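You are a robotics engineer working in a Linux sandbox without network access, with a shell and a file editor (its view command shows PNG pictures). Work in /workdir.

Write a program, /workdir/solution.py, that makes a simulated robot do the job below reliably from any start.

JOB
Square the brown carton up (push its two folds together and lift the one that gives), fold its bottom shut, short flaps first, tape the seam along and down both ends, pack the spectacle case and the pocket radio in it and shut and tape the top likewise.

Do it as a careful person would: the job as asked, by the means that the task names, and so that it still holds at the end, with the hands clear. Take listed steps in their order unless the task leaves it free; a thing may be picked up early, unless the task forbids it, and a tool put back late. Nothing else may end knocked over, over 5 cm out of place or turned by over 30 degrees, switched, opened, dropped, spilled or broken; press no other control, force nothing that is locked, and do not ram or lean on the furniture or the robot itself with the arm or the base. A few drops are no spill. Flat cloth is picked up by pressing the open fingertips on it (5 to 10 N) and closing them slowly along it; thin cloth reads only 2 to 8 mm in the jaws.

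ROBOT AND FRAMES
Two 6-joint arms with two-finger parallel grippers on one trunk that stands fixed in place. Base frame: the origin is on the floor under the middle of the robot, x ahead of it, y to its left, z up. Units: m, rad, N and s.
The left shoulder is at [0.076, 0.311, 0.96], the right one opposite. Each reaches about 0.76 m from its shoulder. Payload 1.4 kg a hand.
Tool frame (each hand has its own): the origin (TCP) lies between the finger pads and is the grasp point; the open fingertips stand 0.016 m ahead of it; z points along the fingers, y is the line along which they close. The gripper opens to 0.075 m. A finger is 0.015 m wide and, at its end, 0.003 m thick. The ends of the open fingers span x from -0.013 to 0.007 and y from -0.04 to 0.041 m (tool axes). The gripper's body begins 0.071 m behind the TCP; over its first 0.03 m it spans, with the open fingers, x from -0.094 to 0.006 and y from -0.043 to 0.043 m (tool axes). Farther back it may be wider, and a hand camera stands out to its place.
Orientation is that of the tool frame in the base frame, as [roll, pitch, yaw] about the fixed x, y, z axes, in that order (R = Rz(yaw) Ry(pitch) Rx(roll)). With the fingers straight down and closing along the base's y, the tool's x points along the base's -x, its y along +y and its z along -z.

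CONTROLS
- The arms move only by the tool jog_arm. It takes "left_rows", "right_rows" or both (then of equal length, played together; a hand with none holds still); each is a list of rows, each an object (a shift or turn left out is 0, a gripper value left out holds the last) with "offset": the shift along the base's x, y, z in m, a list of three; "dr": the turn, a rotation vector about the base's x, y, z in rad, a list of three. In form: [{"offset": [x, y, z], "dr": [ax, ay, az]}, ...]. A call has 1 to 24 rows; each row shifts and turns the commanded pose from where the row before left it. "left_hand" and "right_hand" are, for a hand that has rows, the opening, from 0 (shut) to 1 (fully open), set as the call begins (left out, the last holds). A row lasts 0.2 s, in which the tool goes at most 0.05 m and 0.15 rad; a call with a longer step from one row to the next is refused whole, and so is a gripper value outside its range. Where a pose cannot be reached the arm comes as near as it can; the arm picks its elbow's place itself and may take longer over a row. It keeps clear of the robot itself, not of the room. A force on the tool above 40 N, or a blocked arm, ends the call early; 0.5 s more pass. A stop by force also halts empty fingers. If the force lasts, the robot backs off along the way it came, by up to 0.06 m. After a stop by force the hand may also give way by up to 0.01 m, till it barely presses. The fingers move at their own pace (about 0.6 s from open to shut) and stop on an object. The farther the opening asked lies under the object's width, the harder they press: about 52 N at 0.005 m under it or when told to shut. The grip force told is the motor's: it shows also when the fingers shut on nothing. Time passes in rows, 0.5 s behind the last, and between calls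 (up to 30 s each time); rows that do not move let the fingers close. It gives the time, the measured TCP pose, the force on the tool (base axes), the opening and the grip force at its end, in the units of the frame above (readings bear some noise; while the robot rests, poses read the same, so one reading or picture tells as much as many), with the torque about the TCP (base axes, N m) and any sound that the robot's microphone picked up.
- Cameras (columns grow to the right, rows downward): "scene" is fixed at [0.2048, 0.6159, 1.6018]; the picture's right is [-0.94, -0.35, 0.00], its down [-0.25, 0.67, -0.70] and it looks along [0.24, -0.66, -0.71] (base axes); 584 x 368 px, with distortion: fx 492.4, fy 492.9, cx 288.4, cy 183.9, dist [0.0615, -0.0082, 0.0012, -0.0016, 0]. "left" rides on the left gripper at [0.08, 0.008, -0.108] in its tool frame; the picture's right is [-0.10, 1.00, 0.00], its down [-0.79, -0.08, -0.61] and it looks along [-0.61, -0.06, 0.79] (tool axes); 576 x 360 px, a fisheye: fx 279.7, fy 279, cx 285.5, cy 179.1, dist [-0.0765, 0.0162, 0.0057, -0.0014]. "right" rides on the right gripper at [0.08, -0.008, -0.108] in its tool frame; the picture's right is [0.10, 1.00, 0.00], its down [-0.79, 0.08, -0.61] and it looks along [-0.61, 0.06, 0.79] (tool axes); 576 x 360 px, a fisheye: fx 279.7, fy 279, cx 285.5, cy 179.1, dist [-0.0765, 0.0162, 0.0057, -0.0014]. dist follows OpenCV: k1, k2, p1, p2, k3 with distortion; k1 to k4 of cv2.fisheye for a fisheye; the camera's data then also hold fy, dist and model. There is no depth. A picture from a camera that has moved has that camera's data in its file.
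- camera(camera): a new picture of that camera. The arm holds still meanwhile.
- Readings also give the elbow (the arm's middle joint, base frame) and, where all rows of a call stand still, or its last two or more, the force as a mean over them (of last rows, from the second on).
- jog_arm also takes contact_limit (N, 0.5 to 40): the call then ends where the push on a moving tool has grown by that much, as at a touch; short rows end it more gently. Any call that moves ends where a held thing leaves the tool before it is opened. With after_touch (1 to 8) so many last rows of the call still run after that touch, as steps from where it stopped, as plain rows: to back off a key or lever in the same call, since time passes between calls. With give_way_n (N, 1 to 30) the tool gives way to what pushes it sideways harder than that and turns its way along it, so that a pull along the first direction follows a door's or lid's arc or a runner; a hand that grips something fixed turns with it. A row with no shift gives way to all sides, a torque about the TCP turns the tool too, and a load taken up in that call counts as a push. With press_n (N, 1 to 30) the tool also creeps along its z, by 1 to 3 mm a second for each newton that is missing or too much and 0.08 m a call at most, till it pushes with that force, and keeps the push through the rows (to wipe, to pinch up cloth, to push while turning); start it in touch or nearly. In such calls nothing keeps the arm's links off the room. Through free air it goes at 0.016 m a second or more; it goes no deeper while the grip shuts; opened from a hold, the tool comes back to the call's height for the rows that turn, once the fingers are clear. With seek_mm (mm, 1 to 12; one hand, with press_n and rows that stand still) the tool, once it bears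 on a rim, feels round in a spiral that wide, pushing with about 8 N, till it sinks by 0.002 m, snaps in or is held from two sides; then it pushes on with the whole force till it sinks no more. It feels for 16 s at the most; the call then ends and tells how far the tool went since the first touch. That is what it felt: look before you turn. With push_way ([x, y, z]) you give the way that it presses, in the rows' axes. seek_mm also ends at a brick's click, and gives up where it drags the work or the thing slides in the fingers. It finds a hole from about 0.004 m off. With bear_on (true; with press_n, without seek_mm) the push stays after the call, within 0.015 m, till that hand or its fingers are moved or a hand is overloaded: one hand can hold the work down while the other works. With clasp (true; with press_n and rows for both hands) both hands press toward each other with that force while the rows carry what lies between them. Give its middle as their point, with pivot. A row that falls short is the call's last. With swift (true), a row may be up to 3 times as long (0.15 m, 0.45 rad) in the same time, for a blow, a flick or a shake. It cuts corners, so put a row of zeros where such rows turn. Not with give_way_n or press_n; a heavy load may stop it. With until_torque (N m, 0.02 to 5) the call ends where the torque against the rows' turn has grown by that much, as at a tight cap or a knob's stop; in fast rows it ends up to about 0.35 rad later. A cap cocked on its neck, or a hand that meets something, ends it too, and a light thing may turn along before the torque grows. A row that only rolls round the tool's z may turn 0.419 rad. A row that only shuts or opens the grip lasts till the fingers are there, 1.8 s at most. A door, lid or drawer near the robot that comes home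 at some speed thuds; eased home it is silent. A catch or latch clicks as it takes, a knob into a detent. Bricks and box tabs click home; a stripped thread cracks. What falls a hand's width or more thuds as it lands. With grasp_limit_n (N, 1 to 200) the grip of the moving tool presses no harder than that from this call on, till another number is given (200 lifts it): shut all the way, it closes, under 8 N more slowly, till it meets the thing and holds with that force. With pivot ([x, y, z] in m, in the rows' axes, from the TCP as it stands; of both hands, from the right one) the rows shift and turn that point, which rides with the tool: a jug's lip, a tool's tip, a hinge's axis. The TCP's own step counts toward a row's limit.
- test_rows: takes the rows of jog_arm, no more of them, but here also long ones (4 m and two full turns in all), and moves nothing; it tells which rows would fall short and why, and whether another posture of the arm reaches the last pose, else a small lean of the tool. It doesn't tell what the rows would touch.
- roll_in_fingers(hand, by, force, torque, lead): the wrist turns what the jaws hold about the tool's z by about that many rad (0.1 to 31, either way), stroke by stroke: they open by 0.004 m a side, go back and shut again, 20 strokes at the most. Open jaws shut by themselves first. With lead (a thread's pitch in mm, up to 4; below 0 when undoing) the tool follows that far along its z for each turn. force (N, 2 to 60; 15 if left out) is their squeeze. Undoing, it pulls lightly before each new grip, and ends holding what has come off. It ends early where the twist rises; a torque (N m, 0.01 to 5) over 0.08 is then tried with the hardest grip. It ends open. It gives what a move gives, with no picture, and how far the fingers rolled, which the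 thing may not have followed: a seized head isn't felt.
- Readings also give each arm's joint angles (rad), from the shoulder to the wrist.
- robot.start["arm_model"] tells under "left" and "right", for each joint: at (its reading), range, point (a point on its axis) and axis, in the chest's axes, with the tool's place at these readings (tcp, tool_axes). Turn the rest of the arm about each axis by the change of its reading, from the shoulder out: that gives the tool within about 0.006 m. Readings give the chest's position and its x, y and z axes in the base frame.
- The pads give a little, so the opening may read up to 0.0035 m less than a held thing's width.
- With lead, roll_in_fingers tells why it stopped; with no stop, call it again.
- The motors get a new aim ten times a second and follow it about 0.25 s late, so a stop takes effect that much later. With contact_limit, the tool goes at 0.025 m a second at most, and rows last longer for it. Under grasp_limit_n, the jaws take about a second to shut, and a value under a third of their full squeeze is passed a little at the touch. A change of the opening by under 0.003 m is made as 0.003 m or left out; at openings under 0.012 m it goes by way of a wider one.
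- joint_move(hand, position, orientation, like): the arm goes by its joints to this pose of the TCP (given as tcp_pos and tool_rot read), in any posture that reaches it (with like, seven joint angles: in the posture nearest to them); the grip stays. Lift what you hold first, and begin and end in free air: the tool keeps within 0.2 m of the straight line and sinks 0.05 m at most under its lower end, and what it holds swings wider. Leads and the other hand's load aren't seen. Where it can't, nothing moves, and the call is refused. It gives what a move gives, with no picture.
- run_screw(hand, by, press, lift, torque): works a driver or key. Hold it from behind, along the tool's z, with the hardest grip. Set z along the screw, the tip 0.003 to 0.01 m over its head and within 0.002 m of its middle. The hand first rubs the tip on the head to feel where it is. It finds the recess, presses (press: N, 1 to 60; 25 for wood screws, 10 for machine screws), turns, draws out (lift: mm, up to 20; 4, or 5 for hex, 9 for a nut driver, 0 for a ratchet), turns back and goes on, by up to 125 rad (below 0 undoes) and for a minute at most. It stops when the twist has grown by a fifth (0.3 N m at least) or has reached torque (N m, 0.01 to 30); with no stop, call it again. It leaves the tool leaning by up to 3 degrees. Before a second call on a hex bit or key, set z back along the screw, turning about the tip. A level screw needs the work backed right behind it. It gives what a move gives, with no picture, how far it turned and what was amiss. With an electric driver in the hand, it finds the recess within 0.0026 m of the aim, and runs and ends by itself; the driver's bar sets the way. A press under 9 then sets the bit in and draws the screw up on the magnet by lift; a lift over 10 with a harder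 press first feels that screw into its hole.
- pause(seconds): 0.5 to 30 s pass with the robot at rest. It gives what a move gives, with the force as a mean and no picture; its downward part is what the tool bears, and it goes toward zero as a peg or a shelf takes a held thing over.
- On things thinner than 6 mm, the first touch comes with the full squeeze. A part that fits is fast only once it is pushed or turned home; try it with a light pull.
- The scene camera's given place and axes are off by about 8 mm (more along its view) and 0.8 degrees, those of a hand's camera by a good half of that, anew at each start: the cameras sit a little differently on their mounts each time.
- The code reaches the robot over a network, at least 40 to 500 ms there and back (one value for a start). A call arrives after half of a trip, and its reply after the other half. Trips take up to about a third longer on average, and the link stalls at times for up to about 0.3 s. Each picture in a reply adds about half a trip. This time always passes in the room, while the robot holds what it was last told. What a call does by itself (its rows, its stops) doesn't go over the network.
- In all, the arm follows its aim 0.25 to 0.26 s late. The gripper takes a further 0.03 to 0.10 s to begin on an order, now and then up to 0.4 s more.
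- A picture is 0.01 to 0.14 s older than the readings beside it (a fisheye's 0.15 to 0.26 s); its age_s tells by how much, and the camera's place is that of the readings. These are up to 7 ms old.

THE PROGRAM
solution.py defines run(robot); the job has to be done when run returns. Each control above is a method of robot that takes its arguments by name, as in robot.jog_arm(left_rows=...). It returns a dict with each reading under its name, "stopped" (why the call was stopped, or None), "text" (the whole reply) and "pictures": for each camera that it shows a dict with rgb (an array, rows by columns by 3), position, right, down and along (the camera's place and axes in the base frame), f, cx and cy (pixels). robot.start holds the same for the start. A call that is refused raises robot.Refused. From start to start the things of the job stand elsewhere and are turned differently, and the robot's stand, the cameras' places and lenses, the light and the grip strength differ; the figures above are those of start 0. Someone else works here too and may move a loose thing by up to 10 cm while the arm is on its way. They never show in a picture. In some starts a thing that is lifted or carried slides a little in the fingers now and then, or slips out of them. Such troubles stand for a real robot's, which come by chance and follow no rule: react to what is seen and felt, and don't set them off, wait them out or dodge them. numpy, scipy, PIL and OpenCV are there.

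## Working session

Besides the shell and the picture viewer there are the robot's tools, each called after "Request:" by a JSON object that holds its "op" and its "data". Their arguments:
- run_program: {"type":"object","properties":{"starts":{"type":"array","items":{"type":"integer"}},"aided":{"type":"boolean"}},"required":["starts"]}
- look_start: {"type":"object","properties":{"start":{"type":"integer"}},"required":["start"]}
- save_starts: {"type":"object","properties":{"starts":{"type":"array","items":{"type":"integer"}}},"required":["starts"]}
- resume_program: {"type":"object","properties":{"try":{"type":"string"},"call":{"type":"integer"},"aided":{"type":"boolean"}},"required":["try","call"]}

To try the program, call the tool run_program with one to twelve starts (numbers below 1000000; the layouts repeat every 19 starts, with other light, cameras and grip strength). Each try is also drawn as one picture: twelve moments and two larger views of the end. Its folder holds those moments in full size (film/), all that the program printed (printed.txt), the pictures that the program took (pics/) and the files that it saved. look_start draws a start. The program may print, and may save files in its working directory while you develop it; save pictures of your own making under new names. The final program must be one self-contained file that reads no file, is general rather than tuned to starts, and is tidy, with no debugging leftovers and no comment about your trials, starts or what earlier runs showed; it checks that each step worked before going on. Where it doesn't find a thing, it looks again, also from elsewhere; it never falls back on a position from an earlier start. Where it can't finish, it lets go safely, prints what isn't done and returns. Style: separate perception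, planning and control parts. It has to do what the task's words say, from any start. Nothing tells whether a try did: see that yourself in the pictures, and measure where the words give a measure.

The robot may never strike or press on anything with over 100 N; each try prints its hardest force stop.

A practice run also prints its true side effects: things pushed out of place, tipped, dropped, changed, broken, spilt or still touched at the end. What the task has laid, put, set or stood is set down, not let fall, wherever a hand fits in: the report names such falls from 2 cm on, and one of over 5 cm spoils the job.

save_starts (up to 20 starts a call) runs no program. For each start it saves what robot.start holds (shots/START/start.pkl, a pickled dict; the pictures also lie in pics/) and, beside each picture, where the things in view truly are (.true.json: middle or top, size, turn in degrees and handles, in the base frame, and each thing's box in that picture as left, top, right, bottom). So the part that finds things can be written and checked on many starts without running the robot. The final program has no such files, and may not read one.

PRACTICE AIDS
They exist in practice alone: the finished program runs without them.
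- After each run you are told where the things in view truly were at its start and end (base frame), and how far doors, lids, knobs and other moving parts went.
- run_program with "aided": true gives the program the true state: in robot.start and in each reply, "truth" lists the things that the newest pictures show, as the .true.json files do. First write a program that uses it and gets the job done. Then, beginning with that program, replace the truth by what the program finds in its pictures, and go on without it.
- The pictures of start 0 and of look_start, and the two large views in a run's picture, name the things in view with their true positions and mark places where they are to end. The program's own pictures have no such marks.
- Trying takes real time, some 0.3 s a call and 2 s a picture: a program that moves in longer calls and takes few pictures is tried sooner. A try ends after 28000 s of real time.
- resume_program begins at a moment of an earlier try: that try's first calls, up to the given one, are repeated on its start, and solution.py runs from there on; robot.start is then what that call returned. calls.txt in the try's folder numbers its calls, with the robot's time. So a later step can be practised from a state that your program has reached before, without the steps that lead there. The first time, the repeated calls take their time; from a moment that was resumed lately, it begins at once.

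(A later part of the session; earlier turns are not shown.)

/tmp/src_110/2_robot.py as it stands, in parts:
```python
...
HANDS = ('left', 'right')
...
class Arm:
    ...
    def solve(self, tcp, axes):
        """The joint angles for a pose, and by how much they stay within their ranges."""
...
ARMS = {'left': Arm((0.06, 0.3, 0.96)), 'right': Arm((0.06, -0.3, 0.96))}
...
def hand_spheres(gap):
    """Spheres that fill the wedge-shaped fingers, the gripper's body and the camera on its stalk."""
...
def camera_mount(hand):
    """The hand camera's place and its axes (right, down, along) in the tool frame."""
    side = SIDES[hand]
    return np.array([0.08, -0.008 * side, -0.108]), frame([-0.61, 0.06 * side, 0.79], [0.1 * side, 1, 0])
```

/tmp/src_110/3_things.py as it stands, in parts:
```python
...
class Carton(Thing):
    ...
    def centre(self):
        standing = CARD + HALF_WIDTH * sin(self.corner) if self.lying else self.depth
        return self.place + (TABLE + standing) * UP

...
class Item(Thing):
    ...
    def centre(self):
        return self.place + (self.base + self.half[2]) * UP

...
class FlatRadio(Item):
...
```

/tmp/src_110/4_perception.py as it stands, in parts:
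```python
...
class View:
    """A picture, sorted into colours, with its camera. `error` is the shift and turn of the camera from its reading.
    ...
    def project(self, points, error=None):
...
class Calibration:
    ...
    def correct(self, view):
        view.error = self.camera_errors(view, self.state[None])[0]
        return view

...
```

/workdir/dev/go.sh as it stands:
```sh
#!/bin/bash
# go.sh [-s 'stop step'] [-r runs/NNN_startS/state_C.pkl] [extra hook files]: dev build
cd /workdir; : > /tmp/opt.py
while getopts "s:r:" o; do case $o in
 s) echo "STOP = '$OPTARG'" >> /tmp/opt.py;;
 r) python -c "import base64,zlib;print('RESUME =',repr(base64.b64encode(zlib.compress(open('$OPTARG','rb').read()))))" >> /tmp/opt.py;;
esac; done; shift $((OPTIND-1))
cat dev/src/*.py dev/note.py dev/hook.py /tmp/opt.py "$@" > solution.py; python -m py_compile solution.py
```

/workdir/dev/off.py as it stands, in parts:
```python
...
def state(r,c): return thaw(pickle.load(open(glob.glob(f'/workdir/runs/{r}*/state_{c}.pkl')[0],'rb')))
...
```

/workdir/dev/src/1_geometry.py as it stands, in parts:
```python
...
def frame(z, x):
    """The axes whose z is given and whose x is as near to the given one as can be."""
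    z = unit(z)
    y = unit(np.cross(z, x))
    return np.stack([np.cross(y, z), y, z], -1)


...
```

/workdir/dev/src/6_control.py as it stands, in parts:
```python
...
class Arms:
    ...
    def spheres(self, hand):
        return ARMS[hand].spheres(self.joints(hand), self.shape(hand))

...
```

```bash
cd /workdir/dev/src; sed -n 1,115p 7_skills.py; echo ...; sed -n 325,463p 7_skills.py
```

```text
# ======================================================================================================================
# Skills
# ======================================================================================================================
class Worker:
    """What the robot can do at this table. Each skill looks before it touches and checks what came of it."""

    def __init__(self, robot):
        self.world, self.arms = World(), Arms(robot, Calibration())
        self.eyes = Eyes(self.arms, self.world)
        self.holding, self.taken, self.slipped, self.packing, self.tape_laid = {}, {}, set(), None, False

    # ---------------------------------------------------------------------------------------------- going and looking
    def go(self, aims, gap=None, boxes=None):
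        """Takes the hands to their aims, first the one whose aim is freer of the other arm."""
        def freedom(hand):
            spheres = ARMS[hand].spheres(ARMS[hand].solve(*aims[hand].pose())[0], self.arms.shape(hand))
            return room(spheres, [], self.arms.spheres(OTHER[hand]))[spheres[:, 2] > TABLE + 0.06].min()

        for hand in sorted(aims, key=freedom, reverse=True):
            self.arms.travel(hand, aims[hand], boxes or self.world.obstacles(), gap)

    def survey(self):
        unseen = [span((0.2, -0.9, 0.7), (1.2, 0.6, 0.81)), span((0.57, -0.9, 0.7), (1.2, 0.6, 1.01))]
        views = []
        for eyes, targets in ((((0.27, 0.15, 1.15), (0.27, -0.42, 1.15)), (0.03, -0.4)),
                              (((0.33, 0.0, 1.1), (0.35, -0.6, 1.1)), (0.12, -0.55)),
                              (((0.35, 0.33, 1.1), (0.3, -0.22, 1.12)), (0.22, -0.22))):
            for hand, eye, y in zip(HANDS, eyes, targets):
                aim = viewpoint(hand, np.array([0.5, y, TABLE]), np.array(eye), unseen, self.arms.spheres(OTHER[hand]))
                self.go({hand: aim}, OPEN, unseen)
            views += self.eyes.shoot() if views else self.eyes.first_views()
            if self.eyes.survey(views):
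                return
        raise Trouble('not all things of the job were found')

    def lookout(self, hand, thing, offset, boxes=()):
        """An aim from which the hand's camera sees a thing; the offset is ahead, outward and up from it."""
        eye = thing.centre + np.multiply(offset, [1, -SIDES[hand], 1])
        return viewpoint(hand, thing.centre, eye, [*self.world.obstacles(), *thing.hull(), *boxes],
                         self.arms.spheres(OTHER[hand]))

    def stand_by(self, hand, carton):
        """Takes an idle hand to where it sees the carton and leaves room round it and above it."""
        kept_free = Box(carton.place + TABLE * UP, yawed(carton.yaw), np.array([0.2, 0.18, 0.42]))
        self.go({hand: self.lookout(hand, carton, (-0.1, 0.4, 0.24), [kept_free])})

    def free_hands(self):
        return [hand for hand in HANDS if hand not in self.holding and not self.arms.load[hand]]

    def inspect(self, name):
        """Finds a thing anew, with the free hands' cameras taken to one good viewpoint after another.

        The carton is looked at from both sides, a smaller thing by the hand on its side, an item also in the carton.
        """
        thing, carton = self.world.things[name], self.world.carton
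        nearer = 'left' if thing.y > -0.2 or carton.holds(thing) else 'right'
        hands = [hand for hand in self.free_hands() if name == Carton.name or hand == nearer]
        outlooks = [(thing, offset) for offset in ((-0.17, 0.2, 0.24), (-0.05, 0.24, 0.2), (-0.2, 0.13, 0.32))]
        if isinstance(thing, Item) and carton.shut:
            inward = [(carton, (-0.03, 0.03, 0.27)), (carton, (-0.01, 0.0, 0.32))]
            outlooks = inward + outlooks if carton.holds(thing) else outlooks + inward
        for target, offset in outlooks:
            for hand in hands:
                self.go({hand: self.lookout(hand, target, offset)})
            if self.eyes.locate(name, self.eyes.shoot()):
                return self.world.things[name]
        raise Trouble(f'the {name} is not to be seen as it should be')

    def check(self, name):
        """Finds a thing anew, from where the cameras are if that will do. Gives it."""
        return self.world.things[name] if self.eyes.locate(name, self.eyes.shoot()) else self.inspect(name)

    def approach(self, name, plan, gap):
        """Takes the hands to the first aims of a plan for a thing, anew if the thing proves to be elsewhere.

        The plan gives those aims and the rest of itself; this gives that rest.
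        """
        confirmed = None
        for _ in range(5):
            thing = self.world.things[name]
            aims, rest = plan(thing)
            self.go(aims, gap)
            if self.holding or self.eyes.locate(name, self.eyes.shoot(), wary=True) or thing is confirmed:
                if thing.apart(self.world.things[name]) < 0.02:
                    return rest
            else:
                confirmed = self.inspect(name)
                for hand in set(self.free_hands()) - set(aims):
                    self.stand_by(hand, self.world.carton)
        raise Trouble(f'the {name} does not stay where it is')

    def recover(self):
        """Frees the hands after something has gone wrong. A thing that is still in the fingers stays there."""
        arms, world = self.arms, self.world
        self.holding.clear()
        arms.wait(1)
        for hand in HANDS:
            grasp = arms.load[hand]
            if grasp and not arms.grips(hand, grasp.kind):
                held, arms.load[hand] = arms.held(hand), None
                thing = grasp.kind(*held.centre[:2], bearing(held.axes[:, 0]))
                world.put(thing, *thing.fallen())
                self.slipped.add(thing.name)
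            arms.aim[hand], arms.bias[hand] = Aim(*arms.pose(hand), at=ZERO), np.zeros(6)
            arms.anchor(hand)
        arms.send({hand: [arms.aim[hand]] for hand in HANDS}, 0.01)
        boxes = [box for thing in world.things.values() for box in thing.parts()]
        for hand in HANDS:
            if not arms.load[hand] and arms.gap(hand) > 0.001:
                arms.grip(hand, min(arms.gap(hand) + 0.015, OPEN), grasp_limit_n=200)
            if room(arms.spheres(hand), world.obstacles()).min() < 0.025:
                shift = way_out(hand, *arms.pose(hand), arms.shape(hand), boxes, arms.spheres(OTHER[hand]))
                arms.send({hand: [arms.aim[hand].moved(shift)]}, 0.012)

    # ---------------------------------------------------------------------------------------------------- squaring up
...
        self.world.put(carton.folded({wall: Creasing.RESTING}))

    def let_go(self, *hands):
        """Takes the hands off what they hold, back the way they came."""
        self.arms.send({hand: self.holding.pop(hand) for hand in hands})

    # ------------------------------------------------------------------------------------------- taking and laying down
    def pick_up(self, hand, grasp, thing, skewed):
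        """Grips a thing from close before it, in a grasp or a skewed form of it, and lifts it a little.

        If the fingers prove to have caught the tray's rim as well, they grip higher.
        """
        for higher in (0.0, 0.006, 0.011):
            if higher:
                self.arms.grip(hand, grasp.opening)
            self.arms.reach({hand: skewed.on(thing, higher)}, 0.012, 0.004)
            self.arms.grip(hand, 0.0, 8, grasp_limit_n=thing.SQUEEZE)
            note('gap', self.arms.gap(hand))
            if not (isinstance(thing, Item) and 0.002 < self.arms.gap(hand) - thing.width < 2 * Tray.width):
                break
        if not self.arms.grips(hand, thing):
            raise Trouble(f'the {thing.name} is not in the fingers as it should be')
        self.arms.load[hand], self.taken[hand] = replace(grasp, point=grasp.point + higher * UP), thing
        self.slipped.discard(thing.name)
        del self.world.things[thing.name]
        self.arms.track(lambda up: {hand: skewed.on(thing, higher + up)}, [0, 0.015, 0.03], 0.01)

    def take(self, hand, grasp, rise):
        """Goes to a thing, grips it and lifts it. Gives the thing as it lay."""
        def plan(thing):
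            skewed = grasp.skewed(hand, thing, self.world.obstacles(thing.name))[0]
            return {hand: skewed.before(thing)}, skewed

        skewed, thing = self.approach(grasp.kind.name, plan, grasp.opening), self.world.things[grasp.kind.name]
        self.arms.reach({hand: skewed.before(thing, 0.05)})
        self.pick_up(hand, grasp, thing, skewed)
        self.arms.send({hand: [skewed.on(thing, rise)]})
        return thing

    def lay(self, hand, thing, grasp):
        """Lowers the thing in the hand on to its place from a little above that, and opens the fingers."""
        self.arms.reach({hand: grasp.on(thing, 0.015)}, 0.012, 0.004)
        self.arms.send({hand: [grasp.on(thing), grasp.on(thing, 0, -thing.WEIGHT * UP)]}, 0.005)
        self.arms.load[hand] = None
        self.arms.send({hand: [grasp.on(thing, -0.002)]}, 0.005)
        self.arms.grip(hand, thing.width + (0.03 if isinstance(thing, Gun) else 0.01))
        self.world.put(thing)
        self.arms.send({hand: [grasp.on(thing, 0.01), grasp.on(thing, 0.08)]}, 0.015)

    def lay_back(self, hand):
        """Lays the thing in the hand down where it was taken."""
        thing = self.taken[hand]
        grasp = self.arms.load[hand].skewed(hand, thing, self.world.obstacles())[0]
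        self.go({hand: grasp.on(thing, 0.08)})
        self.lay(hand, thing, grasp)

    def move_gun(self, plan, *places):
        """Carries the tape gun low over the table, in a grasp that also suits these places, to where a plan has it."""
        if self.arms.load['right']:
            self.lay_back('right')
        carrying = carrying_for([self.check(Gun.name), *places], self.world)
        gun = self.take('right', carrying, 0.03)
        target, start = plan(gun, carrying), self.arms.aim['right']
        skew = turn_between(carrying.on(gun).axes, start.axes)

        def aims_at(share):
            tcp, axes = carrying.on(gun.toward(target, share), 0.03).pose()
            return {'right': Aim(tcp, turned(skew * (1 - share)) @ axes, at=ZERO)}

        self.arms.track(aims_at, np.linspace(0, 1, 9))
        self.lay('right', target, carrying)
        if self.check(Gun.name).apart(target) > 0.03:
            raise Trouble('the tape gun does not lie where it should')

    def slide_tray(self, target):
        """Pinches the tray's rim and slides the tray to a place, with what is in it."""
        def plan(tray):
            pinch = pinch_for([tray, target], self.world)[0]
            return {'left': pinch.on(tray, 0.09)}, pinch

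        arms, pinch = self.arms, self.approach(Tray.name, plan, RIM_PINCHES[0].opening)
        tray = self.world.things[Tray.name]
        arms.reach({'left': pinch.on(tray, 0.025)})
        arms.send({'left': [pinch.on(tray, 0.004), pinch.on(tray, 0, -3 * UP)]}, 0.006)
        arms.grip('left', 0.0, 7, grasp_limit_n=200)
        note('rim', arms.gap('left'), arms.point('left', pinch.on(tray).at) - tray.centre)
        self.feel_pinch('rim')
        for item in self.world.items:
            self.world.put(tray.carries(item, target), item)
        self.world.put(target, tray)
        for first, last in pairwise([*np.linspace(0, 1, 2 + int(tray.apart(target) / 0.025)), 1]):
            arms.track(lambda share: {'left': pinch.on(tray.toward(target, share))}, thirds(first, last), feel=UP)
            note('slide', last, arms.point('left', arms.aim['left'].at) - arms.aim['left'].point, arms.gap('left'), arms.reading['left_force'])
        arms.grip('left', 0.02)
        arms.send({'left': [pinch.on(target, 0.01), pinch.on(target, 0.09)]}, 0.015)

    def stand_in_carton(self):
        """Stands the item in the left hand in its place in the carton."""
        packing, grasp = self.packing, self.arms.load['left']
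        self.approach(Carton.name, lambda carton: ({'left': grasp.on(packing.way(carton)[0], 0.05)}, None), None)
        over, within, there = packing.way(self.world.carton)
        for aim in (grasp.on(over), grasp.on(within), grasp.on(there, 0.055)):
            self.arms.reach({'left': aim}, within=0.004)
        self.set_down(over, within, there)

    def set_down(self, over, within, there):
        """Lays the item in the left hand down in the carton, and takes the hand out along a packing's way."""
        grasp = self.arms.load['left']
        self.lay('left', there, grasp)
        self.world.put(replace(there, lean=0.0), *there.fallen())
        self.arms.send({'left': [grasp.on(within), grasp.on(over)]})

    def stand_anew(self, item):
        """Takes an item that has fallen into the carton up again, and stands it there."""
        carton, boxes = self.world.carton, self.world.surroundings(item.name)
        self.slipped.discard(item.name)
        self.packing = packing = max(PACKINGS[type(item)], key=lambda packing: packing.ease(packing.way(carton), boxes))
        grasp, (over, within, there) = packing.grasp, packing.way(carton)
        lying = packing.retaking(item, carton)
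        self.stand_by('right', carton)
        self.go({'left': grasp.on(over)}, item.width + 0.016)
        for aim in (grasp.on(over), grasp.on(within), grasp.on(lying, 0.055)):
            self.arms.reach({'left': aim}, within=0.004)
        self.pick_up('left', grasp, lying, grasp)
        self.set_down(over, within, there)

    def draw_to_berth(self, item):
        """Draws an item that lies in the carton to its berth under a fingertip."""
        hand, aim = drawing_for(item, self.world.carton, self.world.surroundings(item.name))
        self.stand_by(OTHER[hand], self.world.carton)
        self.go({hand: aim(0).moved(0.14 * UP)}, 0.0)
        for up in (0.14, 0.07, 0.012):
            self.arms.reach({hand: aim(0).moved(up * UP)}, within=0.005)
        for share in (0, 0.25, 0.5, 0.75, 1, 1):
            self.arms.track(lambda _: {hand: aim(share).moved(ZERO, -4 * UP)}, range(2), 0.008, UP)
        self.arms.send({hand: [aim(1).moved(up * UP) for up in (0, 0.02, 0.14)]})
        self.world.put(item, *item.fallen())

    # --------------------------------------------------------------------------------------------------------- taping
```

```bash
cd /workdir/dev/src; sed -n 449,518p 5_planning.py; echo ...; sed -n 719,808p 5_planning.py
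```

```text
@dataclass(frozen=True, eq=False)
class Grasp:
    """How the tool sits on a kind of thing: the TCP and the tool's axes in the thing's own frame."""
    kind: type
    point: np.ndarray
    axes: np.ndarray

    BACK = 0.1

    @property
    def opening(self):
        return min(self.kind.width + 0.035, OPEN)

    def in_tool(self, points):
        return (points - self.point) @ self.axes

    def shape(self):
        """Spheres round the hand and the thing, in the tool frame."""
        spheres = self.kind.own_spheres()
        spheres[:, :3] = self.in_tool(spheres[:, :3])
        return np.vstack([hand_spheres(self.kind.width), spheres])

    def held(self, tcp, axes):
        """The thing in a hand with that pose."""
        return Held(self.kind, tcp + axes @ self.in_tool(ZERO), axes @ self.axes.T)

    def on(self, thing, up=0.0, force=ZERO):
        """The aim that holds the thing where it is, or above that."""
        return Aim(thing.centre + up * UP, thing.axes @ self.axes, force, self.in_tool(ZERO))

    def before(self, thing, back=BACK):
        """The aim from which the open fingers go straight to the thing, and from which their camera sees it."""
        aim = self.on(thing)
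        return aim.moved(-back * unit(aim.axes[:, 2] - 0.15 * UP))

    def stations(self, thing):
        """The aims before, at and after the taking of a thing."""
        return [self.before(thing), self.on(thing), self.on(thing, 0.06)]

    def skewed(self, hand, thing, boxes):
        """The grasp, turned as little as will let the hand reach a thing; the closing fingers then turn the thing.

        Also gives how easy that is.
        """
        def axes(skews):
            return turned(np.radians(skews) @ np.eye(3)[[0, 2]]) @ self.axes

        def rate(skews):
            tcp = poses_of(self.stations(thing))[0]
            turns = np.stack([thing.axes @ axes(skews)] * 3, 1)
            eases = ease(hand, tcp, turns, [boxes] * 3, hand_spheres(self.opening))
            return np.minimum(eases.min(-1), 0.55) - norm(skews) / 50

        score, skew = maximise(rate, (0, 0), (10, 10), 40, 5)
        return replace(self, axes=axes(skew)), score


CARRYINGS = [Grasp(Gun, np.array([ahead, 0, 0]), tool(0, tilt)) for ahead, tilt in ((0, 20), (0.012, 31), (0.02, 41))]
TAPING = Grasp(Gun, np.array([0.028, 0, 0.002]), tool(0, 14, 180))
RIM_PINCHES = [Grasp(Tray, np.array([along, across, 0.014]), tool(turn, tilt)) for along in (-0.108, 0.108)
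               for across in (-0.04, 0.04) for turn in (-90, 90) for tilt in (10, 18, 26, 34)]


def taking_ease(hand, grasps, thing, boxes):
    """How easily a hand takes a thing in each of the grasps."""
    tcp, axes = map(np.array, zip(*(poses_of(grasp.stations(thing)) for grasp in grasps)))
    return ease(hand, tcp, axes, [boxes] * 3, hand_spheres(grasps[0].opening)).min(-1)


...


class Packing:
    """How the left hand stands an item in the carton: toward its right end, clear of the left flap's sweep.

    The item is gripped near that end, so that the hand's camera fits in too, and leans so that the fingers do.
    A berth is the item's place along and across the carton, its lean, and how far from its middle it is gripped.
    """
    BERTHS = {Case: (0.03, 0.025, 10, 0.038), Radio: (0.042, -0.032, -10, 0.025),
              FlatRadio: (0.042, -0.034, -16, 0.025)}

    def __init__(self, kind, turn=0, tilt=41):
        self.kind, self.turn = kind, turn
        self.along, self.across, self.lean, ahead = self.BERTHS[kind]
        above = max(kind.half[2] - 0.013, 0.023 - kind.half[2])
        self.grasp = Grasp(kind, ahead * heading(turn) + above * UP, tool(turn, tilt))

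    def way(self, carton):
        """The item over the flaps, within them, and in its place."""
        floor = 2 * CARD + 0.002
        stations = ((self.kind.half[0] - 0.093, 0.6, 0.187), (self.along, 0.8, 0.135), (self.along, 1, floor))
        return [self.kind(*(carton.place + along * carton.along + share * self.across * carton.across)[:2],
                          carton.yaw + self.turn, TABLE + up, share * self.lean * cos(self.turn))
                for along, share, up in stations]

    def retaking(self, item, carton):
        """How the hand must have an item that lies in the carton: it leans the more, the nearer that is to a wall."""
        there = self.way(carton)[-1]
        place = item.place + (there.place - item.place) @ item.along * item.along
        lean = np.degrees(np.arctan((place - carton.place) @ there.across / 0.095))
        return replace(there.at(place, there.yaw + wrap(item.yaw - there.yaw, 180)), lean=lean)

    def ease(self, stations, boxes):
        aims = [self.grasp.on(item) for item in stations]
        return ease('left', *poses_of(aims), [boxes] * len(aims), hand_spheres(self.kind.width + 0.01)).min()


PACKINGS = {kind: [Packing(kind, turn, tilt) for tilt in (39, 44, 49) for turn in (0, 180)] for kind in Packing.BERTHS}


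def packing_for(item, carton, boxes):
    """The way round, and the hand's tilt, at which an item is most easily taken and stood in the carton."""
    def rate(packing):
        taking = packing.grasp.skewed('left', item, boxes + carton.hull())[1]
        return round(min(taking, packing.ease(packing.way(carton), boxes)), 2)

    note('packing for', [rate(packing) for packing in PACKINGS[type(item)]])
    return max(PACKINGS[type(item)], key=rate)


def is_berthed(item, carton):
    """Whether an item in the carton is out of the left flap's sweep; the case must also leave room for the radio."""
    core = core_of(item)[0]
    corners = (core.centre + lattice((-1, 1), (-1, 1), 1) * core.half @ core.axes.T - carton.centre) @ carton.axes
    from_hinge = np.hypot(corners[:, 0] + HALF_LENGTH, HINGE_HEIGHT[LEFT] - corners[:, 2]).min() - item.rounding
    return from_hinge > FLAP - 0.007 and (not isinstance(item, Case) or corners[:, 1].min() - item.rounding > -0.024)


def drawing_for(item, carton, boxes):
    """The hand, and its aim as a function of the share of the way, for a fingertip that draws an item to its berth."""
    lead, across = 0.55 * item.half[0], 1.2 * Packing.BERTHS[type(item)][1]
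    start = item.centre + lead * np.sign(item.along @ carton.along) * item.along + item.half[2] * UP
    goal = carton.place + carton.axes @ [HALF_LENGTH - item.half[0] + lead, across, start[2]]
    stations = ((0, 0.14), (0, 0.07), (0, 0.004), (1, 0.004), (1, 0.07), (1, 0.14))
    points, shares = [start + share * (goal - start) + up * UP for share, up in stations], [at[0] for at in stations]
    found = {hand: attitude(hand, points, shares, [boxes + carton.parts()] * len(points)) for hand in HANDS}
    hand = max(HANDS, key=lambda hand: found[hand][1])
    return hand, lambda share: Aim(start + share * (goal - start), found[hand][0](share))


def nominal_packing(world):
    return Carton(max(0.43, world.front + 0.1), -0.13, -55, lying=False, shut=True)


def packing_place(carton, world, content=0.0):
    """Where the open carton is within easy reach of the left hand, and out of its way as it takes the items."""
    boxes, liked = world.surroundings(), nominal_packing(world)
    packings = [(item, packing_for(item, liked, world.surroundings(item.name))) for item in world.items]
    q = ARMS['left'].solve(*poses_of([aim for item, packing in packings for aim in packing.grasp.stations(item)]))[0]
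    taking = ARMS['left'].spheres(q, hand_spheres(OPEN))

    def rate(there):
        reach = min(packing.ease(packing.way(there), boxes) for _, packing in packings)
        clear = (box_distance(taking[..., :3], there.hull()) - taking[..., 3]).min() / 0.04
        away = 1.5 * norm(there.place - liked.place) + 0.005 * abs(there.yaw - liked.yaw)
        return min(reach, clear, footing(there, world), 1) - away

    return best_place(carton, rate, [liked.x, liked.y - 0.02, liked.yaw], [0.03, 0.05, 10], content)
```

```bash
cd /workdir; cat dev/mont.py; awk '$2>690 && $2<760' runs/122_start1012/calls.txt | tr '\n' ';' | cut -c1-2500; ls runs/122_start1012/pics | grep png | tr '\n' ' ' | tail -c 1900
```

```text
import sys
from PIL import Image, ImageDraw
# usage: mont.py out cols scale files...
out=sys.argv[1]; cols=int(sys.argv[2]); sc=float(sys.argv[3]); fs=sys.argv[4:]
ims=[Image.open(f).convert('RGB') for f in fs]
W=int(max(i.size[0] for i in ims)*sc); H=int(max(i.size[1] for i in ims)*sc)
m=Image.new('RGB',(W*cols,H*((len(ims)+cols-1)//cols)))
for k,(f,i) in enumerate(zip(fs,ims)):
    i=i.resize((int(i.size[0]*sc),int(i.size[1]*sc)),Image.LANCZOS); ImageDraw.Draw(i).text((3,3),f.split('/')[-1][:-4],fill='yellow')
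    m.paste(i,((k%cols)*W,(k//cols)*H))
m.save(out)
449 690.7 s jog_arm;450 692.7 s jog_arm;451 696.7 s jog_arm;452 698.2 s jog_arm;453 699.4 s jog_arm;454 701.5 s jog_arm;455 703.0 s pause;456 703.8 s joint_move;457 704.5 s joint_move;458 705.3 s jog_arm;459 706.3 s pause;460 706.4 s camera;461 706.5 s camera;462 706.6 s camera;463 708.3 s pause;464 708.4 s camera;465 708.5 s camera;466 708.6 s camera;467 711.0 s jog_arm;468 712.1 s pause;469 712.1 s camera;470 712.2 s camera;471 712.3 s camera;472 715.4 s jog_arm;473 716.5 s pause;474 716.5 s camera;475 716.6 s camera;476 716.7 s camera;477 719.6 s jog_arm;478 720.7 s pause;479 720.8 s camera;480 720.9 s camera;481 720.9 s camera;482 724.1 s jog_arm;483 725.1 s pause;484 725.2 s camera;485 725.3 s camera;486 725.4 s camera;487 727.4 s jog_arm;488 728.4 s pause;489 728.5 s camera;490 728.5 s camera;491 728.6 s camera;492 730.7 s pause;493 731.5 s jog_arm;494 732.5 s pause;495 732.5 s camera;496 732.6 s camera;497 732.7 s camera;498 734.3 s pause;499 734.3 s camera;500 734.4 s camera;501 734.5 s camera;502 738.4 s jog_arm;503 739.5 s pause;504 739.5 s camera;505 739.6 s camera;506 739.7 s camera;507 742.6 s jog_arm;508 743.6 s pause;509 743.7 s camera;510 743.8 s camera;511 743.9 s camera;512 746.9 s jog_arm;513 747.9 s pause;514 748.0 s camera;515 748.1 s camera;516 748.2 s camera;517 751.5 s jog_arm;518 752.5 s pause;519 752.5 s camera;520 752.6 s camera;521 752.7 s camera;522 754.8 s jog_arm;523 756.0 s pause;524 756.0 s camera;525 756.1 s camera;526 756.2 s camera;527 758.5 s pause;528 759.2 s jog_arm;
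267_right.png 268_scene.png 280_left.png 281_scene.png 284_left.png 285_right.png 286_scene.png 348_left.png 349_right.png 350_scene.png 355_left.png 356_right.png 357_scene.png 367_left.png 368_right.png 369_scene.png 374_left.png 375_right.png 376_scene.png 387_left.png 388_right.png 389_scene.png 393_left.png 394_right.png 395_scene.png 414_left.png 415_right.png 416_scene.png 422_left.png 423_right.png 424_scene.png 440_left.png 441_right.png 442_scene.png 446_left.png 447_right.png 448_scene.png 457_left.png 458_right.png 459_scene.png 473_left.png 474_right.png 475_scene.png 479_left.png 480_right.png 481_scene.png 494_left.png 495_right.png 496_scene.png 498_left.png 499_right.png 500_scene.png 503_left.png 504_right.png 505_scene.png 508_left.png 509_right.png 510_scene.png 513_left.png 514_right.png 515_scene.png 518_left.png 519_right.png 520_scene.png 523_left.png 524_right.png 525_scene.png 529_left.png 530_right.png 531_scene.png 533_left.png 534_right.png 535_scene.png 538_left.png 539_right.png 540_scene.png 543_left.png 544_right.png 545_scene.png 548_left.png 549_right.png 550_scene.png 553_left.png 554_right.png 555_scene.png 558_left.png 559_right.png 560_scene.png 564_left.png 565_right.png 566_scene.png 568_left.png 569_right.png 570_scene.png 573_left.png 574_right.png 575_scene.png 578_left.png 579_right.png 580_scene.png 583_left.png 584_right.png 585_scene.png 588_left.png 589_right.png 590_scene.png 593_left.png 594_right.png 595_scene.png 599_left.png 600_right.png 601_scene.png 603_left.png 604_right.png 605_scene.png 608_left.png 609_right.png 610_scene.png 613_left.png 614_right.png 615_scene.png 618_left.png 619_right.png 620_scene.png 623_left.png 624_right.png 625_scene.png 628_left.png 629_right.png 630_scene.png 634_left.png 635_right.png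 636_scene.png 639_left.png 640_right.png 641_scene.png 656_left.png 657_right.png 658_scene.png 
```

```bash
cd /workdir/runs/122_start1012/pics; python /workdir/dev/mont.py /tmp/a.png 3 1.0 479_left.png 481_scene.png 494_left.png 496_scene.png 503_left.png 508_left.png 513_left.png 518_left.png 523_left.png
```

```text
(no output)
```

View /tmp/a.png

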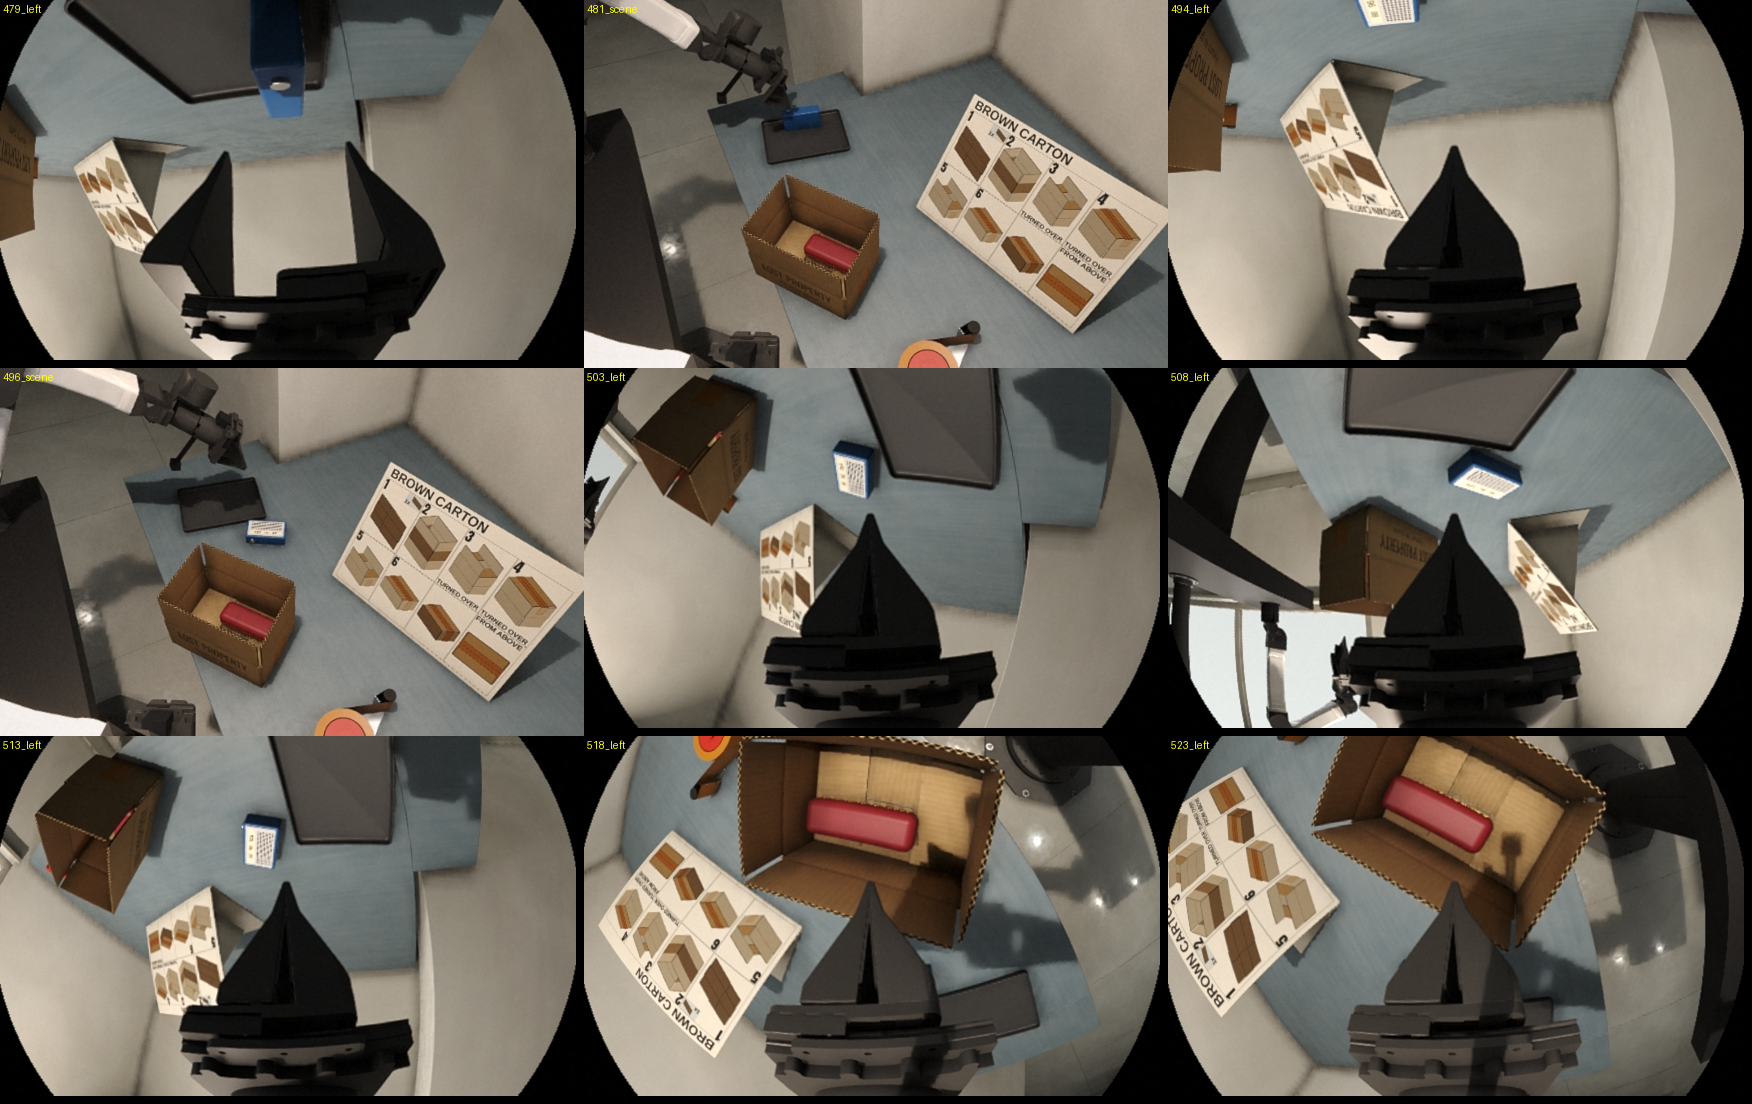

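```bash
cd /workdir; cat dev/note.py | head -30; dev/go.sh -s 'folding the top'; ls dev/*.py | tr '\n' ' '
```

```text
QUIET = set()
def _fmt(v):
    if isinstance(v, Carton): return 'C(%.3f %.3f %.1f %s c%.1f %s)' % (v.x, v.y, v.yaw, 'ly' if v.lying else 'up', v.corner, np.round(v.flaps).astype(int).tolist())
    if isinstance(v, Thing): return '%s(%.3f %.3f %.1f)' % (v.name[:4], v.x, v.y, v.yaw)
    if isinstance(v, dict): return ' '.join(_fmt(x) for x in v.values())
    if isinstance(v, np.ndarray) and v.shape == (3,) and abs(v).max() < 0.12: return str(np.round(1000 * v).astype(int).tolist()).replace(', ', ' ')
    if isinstance(v, (np.ndarray, list, tuple)): return '(' + ' '.join(_fmt(x) for x in v) + ')'
    if isinstance(v, (float, np.floating)): return '%.3g' % v
    return str(v)
def note(tag, *a):
    if tag not in QUIET: print(tag, *map(_fmt, a), flush=True)
dev/at.py dev/c1.py dev/c2.py dev/c3.py dev/c4.py dev/c5.py dev/c6.py dev/dry.py dev/e1.py dev/e10.py dev/e11.py dev/e12.py dev/e13.py dev/e14.py dev/e15.py dev/e16.py dev/e17.py dev/e18.py dev/e19.py dev/e2.py dev/e20.py dev/e21.py dev/e22.py dev/e23.py dev/e24.py dev/e25.py dev/e26.py dev/e27.py dev/e3.py dev/e4.py dev/e5.py dev/e6.py dev/e7.py dev/e8.py dev/e9.py dev/ed.py dev/fake.py dev/final_1.py dev/final_2.py dev/h_at.py dev/h_drop.py dev/h_lead.py dev/h_peek.py dev/h_roll.py dev/h_sq.py dev/h_trace.py dev/h_x1.py dev/h_x2.py dev/hook.py dev/lay.py dev/lay2.py dev/lay3.py dev/lib0.py dev/lib1.py dev/lib2.py dev/lib3.py dev/lib4.py dev/lib5.py dev/lib6.py dev/lint.py dev/mklay.py dev/mont.py dev/note.py dev/off.py dev/plan.py dev/q1.py dev/q2.py dev/q3.py dev/q4.py dev/q5.py dev/q6.py dev/q7.py dev/s1.py dev/s2.py dev/s3.py dev/s4.py dev/sim.py dev/simr.py dev/survey.py dev/t0.py dev/t1.py dev/t2.py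 dev/tails.py dev/tru.py 
```

Request:
{"op": "run_program", "data": {"starts": [1012], "aided": true}}

```text
start 1012: the program ran to its end; ended at 692 s after 453 calls; force stops 0; side effects: none; picture: runs/123_start1012/film.png
truly, at the start (base frame, m): brown carton middle [0.502, 0.021, 0.737], turned -77.0 degrees; spectacle case middle [0.554, 0.228, 0.757], turned 80.0 degrees; brown carton inside top [0.464, 0.012, 0.813], turned -77.0 degrees; pocket radio middle [0.571, 0.308, 0.77], turned 166.0 degrees; brown carton front bottom flap middle [0.42, 0.002, 0.737], turned to 0.0 degrees (shut 90.0, open 0.0); brown carton left bottom flap middle [0.416, 0.037, 0.743], turned to 0.0 degrees (shut 90.0, open 0.0); brown carton back bottom flap middle [0.454, -0.144, 0.746], turned to 0.0 degrees (shut 90.0, open 0.0); brown carton right bottom flap middle [0.466, -0.178, 0.739], turned to -0.0 degrees (shut 90.0, open 0.0); brown carton left wall middle [0.494, 0.055, 0.743], turned to 2.0 degrees (shut 90.0, open 0.0); brown carton back wall middle [0.536, -0.126, 0.746], turned to 178.0 degrees (shut 90.0, open 0.0); brown carton right wall middle [0.544, -0.16, 0.739], turned to 2.0 degrees (shut 90.0, open 0.0); brown carton left top flap middle [0.572, 0.073, 0.743], turned to 0.0 degrees (shut 90.0, open 0.0); brown carton front top flap middle [0.584, 0.039, 0.737], turned to 0.0 degrees (shut 90.0, open 0.0); brown carton back top flap middle [0.617, -0.107, 0.746], turned to 0.0 degrees (shut 90.0, open 0.0)
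truly, at the end (base frame, m): brown carton middle [0.511, -0.071, 0.782], turned -54.0 degrees; spectacle case middle [0.494, -0.128, 0.76], turned 39.0 degrees; brown carton inside top [0.449, -0.116, 0.743], turned -54.0 degrees; pocket radio middle [0.453, -0.177, 0.773], turned 135.0 degrees; brown carton left top flap middle [0.385, -0.029, 0.862], turned to 0.0 degrees (shut 90.0, open 0.0); brown carton front top flap middle [0.511, -0.071, 0.866], turned to -0.2 degrees (shut 90.0, open 0.0); brown carton back top flap middle [0.392, -0.167, 0.866], turned to 1.0 degrees (shut 90.0, open 0.0); brown carton left wall middle [0.385, -0.029, 0.782], turned to 87.4 degrees (shut 90.0, open 0.0); brown carton right top flap middle [0.517, -0.209, 0.862], turned to -0.1 degrees (shut 90.0, open 0.0); brown carton back wall middle [0.391, -0.167, 0.782], turned to 92.6 degrees (shut 90.0, open 0.0); brown carton left bottom flap middle [0.408, -0.059, 0.741], turned to 90.0 degrees (shut 90.0, open 0.0); brown carton front bottom flap middle [0.48, -0.093, 0.737], turned to 90.3 degrees (shut 90.0, open 0.0); brown carton back bottom flap middle [0.422, -0.144, 0.737], turned to 90.1 degrees (shut 90.0, open 0.0); brown carton right wall middle [0.517, -0.209, 0.782], turned to 87.4 degrees (shut 90.0, open 0.0); brown carton right bottom flap middle [0.493, -0.179, 0.741], turned to 90.0 degrees (shut 90.0, open 0.0); red tape gun middle [0.525, -0.457, 0.764], turned 46.0 degrees
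truly, parts that move: brown carton front bottom flap turns from 90 (shut) to 0 (open) degrees: 0 at the start, -1.7 to 90.5 on the way, 90.3 at the end; brown carton left bottom flap turns from 90 (shut) to 0 (open) degrees: 0 at the start, 0 to 159.2 on the way, 90 at the end; brown carton back bottom flap turns from 90 (shut) to 0 (open) degrees: 0 at the start, -8.4 to 90.2 on the way, 90.1 at the end; brown carton right bottom flap turns from 90 (shut) to 0 (open) degrees: -0 at the start, -0 to 159.8 on the way, 90 at the end; brown carton left wall turns from 90 (shut) to 0 (open) degrees: 2 at the start, 2 to 135 on the way, 87.4 at the end; brown carton back wall turns from 90 (shut) to 0 (open) degrees: 178 at the start, 45 to 178 on the way, 92.6 at the end; brown carton right wall turns from 90 (shut) to 0 (open) degrees: 2 at the start, 2 to 135 on the way, 87.4 at the end; brown carton left top flap turns from 90 (shut) to 0 (open) degrees: 0 at the start, 0 to 0 on the way, 0 at the end
#0 finding the    #6 survey True cart ERR 5 -4 z0.741 y-0.6 c=2 tape ERR 2 -8 z0.764 y0.1 t0  pock ERR 10 2 z0.770 y1.0 t0  spec ERR 8 1 z0.757 y0.3 t0  tray ERR 6 -1 z0.742 y-1.6 t0 
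#6 making room #6 squaring the #68 standing it  #92 folding the  #207 laying the t #231 taping the b load 0.814 [-2 -5 0] (0.0316 -0.719 -0.0395)
taped TTTTTTTTTTT
#313 turning the  #360 standing it  #385 packing the  #420 packing the  #453 folding the  end #453 t=692 cpu=59
```

```bash
cd /workdir; cat dev/h_drop.py; cat runs/122_start1012/pics/503_left.json; echo; cat runs/122_start1012/pics/505_scene.json; ls runs/123_start1012/*.pkl | tr '\n' ' '; sed -n 1,147p dev/src/1_geometry.py | grep -n "def \|^[A-Z]" 
```

```text
# test aid: lets the item go at a chosen moment
_note4 = note; DROPS = dict(DROPS) if 'DROPS' in globals() else {}
_reach, _sic = Arms.reach, Worker.stand_in_carton
def drop(arms):
    arms.grip('left', 0.075); raise Trouble('test drop')
def sic_(self):
    how = DROPS.get(self.packing.kind.name)
    if how == 'early':
        del DROPS[self.packing.kind.name]; a = self.arms.aim['left']
        self.arms.send({'left': [Aim(a.point, a.axes @ about(2, 0.6), at=a.at)]}); drop(self.arms)
    _sic(self)
def reach_(self, aims, *a, **k):
    _reach(self, aims, *a, **k); g = self.load['left']
    if g and DROPS.get(g.kind.name) == 'over' and sys._getframe(1).f_code.co_name == 'stand_in_carton':
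        del DROPS[g.kind.name]; drop(self)
Arms.reach, Worker.stand_in_carton = reach_, sic_
MOST = 6
{"position": [0.4096, 0.3874, 1.0097], "right": [0.4693, 0.8124, -0.3459], "down": [0.5362, 0.0491, 0.8427], "along": [0.7016, -0.581, -0.4126], "f": 279.7, "cx": 285.5, "cy": 179.1, "fy": 279.0, "dist": [-0.0765, 0.0162, 0.0057, -0.0014], "model": "fisheye", "age_s": 0.235}
{"position": [0.3307, -0.6207, 1.6484], "right": [0.9012, -0.4334, 0.0], "down": [-0.3374, -0.7015, -0.6278], "along": [0.2721, 0.5658, -0.7784], "f": 463.3, "cx": 288.4, "cy": 183.9, "fy": 463.7, "dist": [0.0615, -0.0082, 0.0012, -0.0016, 0], "model": "radial", "age_s": 0.07}runs/123_start1012/looks.pkl runs/123_start1012/state_0.pkl runs/123_start1012/state_207.pkl runs/123_start1012/state_231.pkl runs/123_start1012/state_313.pkl runs/123_start1012/state_360.pkl runs/123_start1012/state_385.pkl runs/123_start1012/state_420.pkl runs/123_start1012/state_453.pkl runs/123_start1012/state_6.pkl runs/123_start1012/state_68.pkl runs/123_start1012/state_92.pkl 3:Lengths are in metres, forces in newtons; angles are in degrees unless they belong to a joint or a rotation vector.
4:The parts, in order: geometry, the robot's model, the things' models, perception, planning, control, skills, the job.
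24:UP = np.array([0.0, 0.0, 1.0])
25:ZERO = np.zeros(3)
26:TABLE = 0.735
27:Box = namedtuple('Box', 'centre axes half')
30:def norm(v):
34:def unit(v):
38:def cos(degrees):
42:def sin(degrees):
46:def wrap(degrees, period=360):
50:def thirds(first, last):
55:def heading(degrees):
59:def bearing(v):
63:def about(axis, radians):
75:def yawed(degrees):
79:def turned(vector):
85:def turn_between(a, b):
89:def frame(z, x):
96:def tool(yaw, tilt, roll=0):
101:def span(low, high):
105:def placed(boxes, origin, axes):
109:def box_distance(points, boxes):
118:def plan_distance(a, b):
126:def sphere_distance(points, spheres):
133:def maximise(score, start, spread, count=64, rounds=8):
```

```bash
cd /workdir; cat > dev/r1.py <<'E'
exec(open('/workdir/dev/off.py').read())
S = state('123_start1012', 420); cal = S['arms']['calibration']; world = S['job']['world']; tints = S['tints']
D = '/workdir/runs/122_start1012/pics/'
def load(n):
    out = []; J = {}; P = {}
    for k, name in enumerate(('left', 'right', 'scene')):
        f = D + '%03d_%s' % (n + k, name); P[name] = pic = dict(json.load(open(f + '.json')), rgb=np.array(Image.open(f + '.png').convert('RGB')))
        if name in HANDS:
            place, axes = camera_mount(name); A = frame(np.array(pic['along']), np.array(pic['right'])) @ axes.T
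            J[name] = ARMS[name].solve(np.array(pic['position']) - A @ place, A)[0]
    robot = np.vstack([ARMS[h].spheres(J[h], hand_spheres(0.0)) for h in HANDS])
    return [cal.correct(View(name, P[name], J.get(name), robot, tints[name])) for name in P]
E
cat > /tmp/t.py <<'E'
exec(open('/workdir/dev/r1.py').read())
true = FlatRadio(0.627, 0.11, 150)
rows = []
for n in (503, 508, 513):
  V = load(n)
  for v in (V[0], V[2]) if n == 503 else V[:1]:
    c = v.project(true.centre[None])[0].astype(int); r = 45
    crop = lambda I: cv2.resize(I[c[1]-r:c[1]+r, c[0]-r:c[0]+r], (270, 270), interpolation=cv2.INTER_NEAREST)
    g = lambda I: np.repeat((255 * np.clip(I, 0, 1)).astype(np.uint8)[..., None], 3, -1)
    C = v.colours
    rows.append(np.hstack([crop(v.lens['rgb'][..., ::-1])] + [crop(g(x)) for x in (C['blue'], C['paper'], C['table'], C['clear'], C['warmth'] + 0.5)]))
cv2.imwrite('/tmp/a.png', np.vstack(rows))
E
python /tmp/t.py
```

```text
(no output)
```

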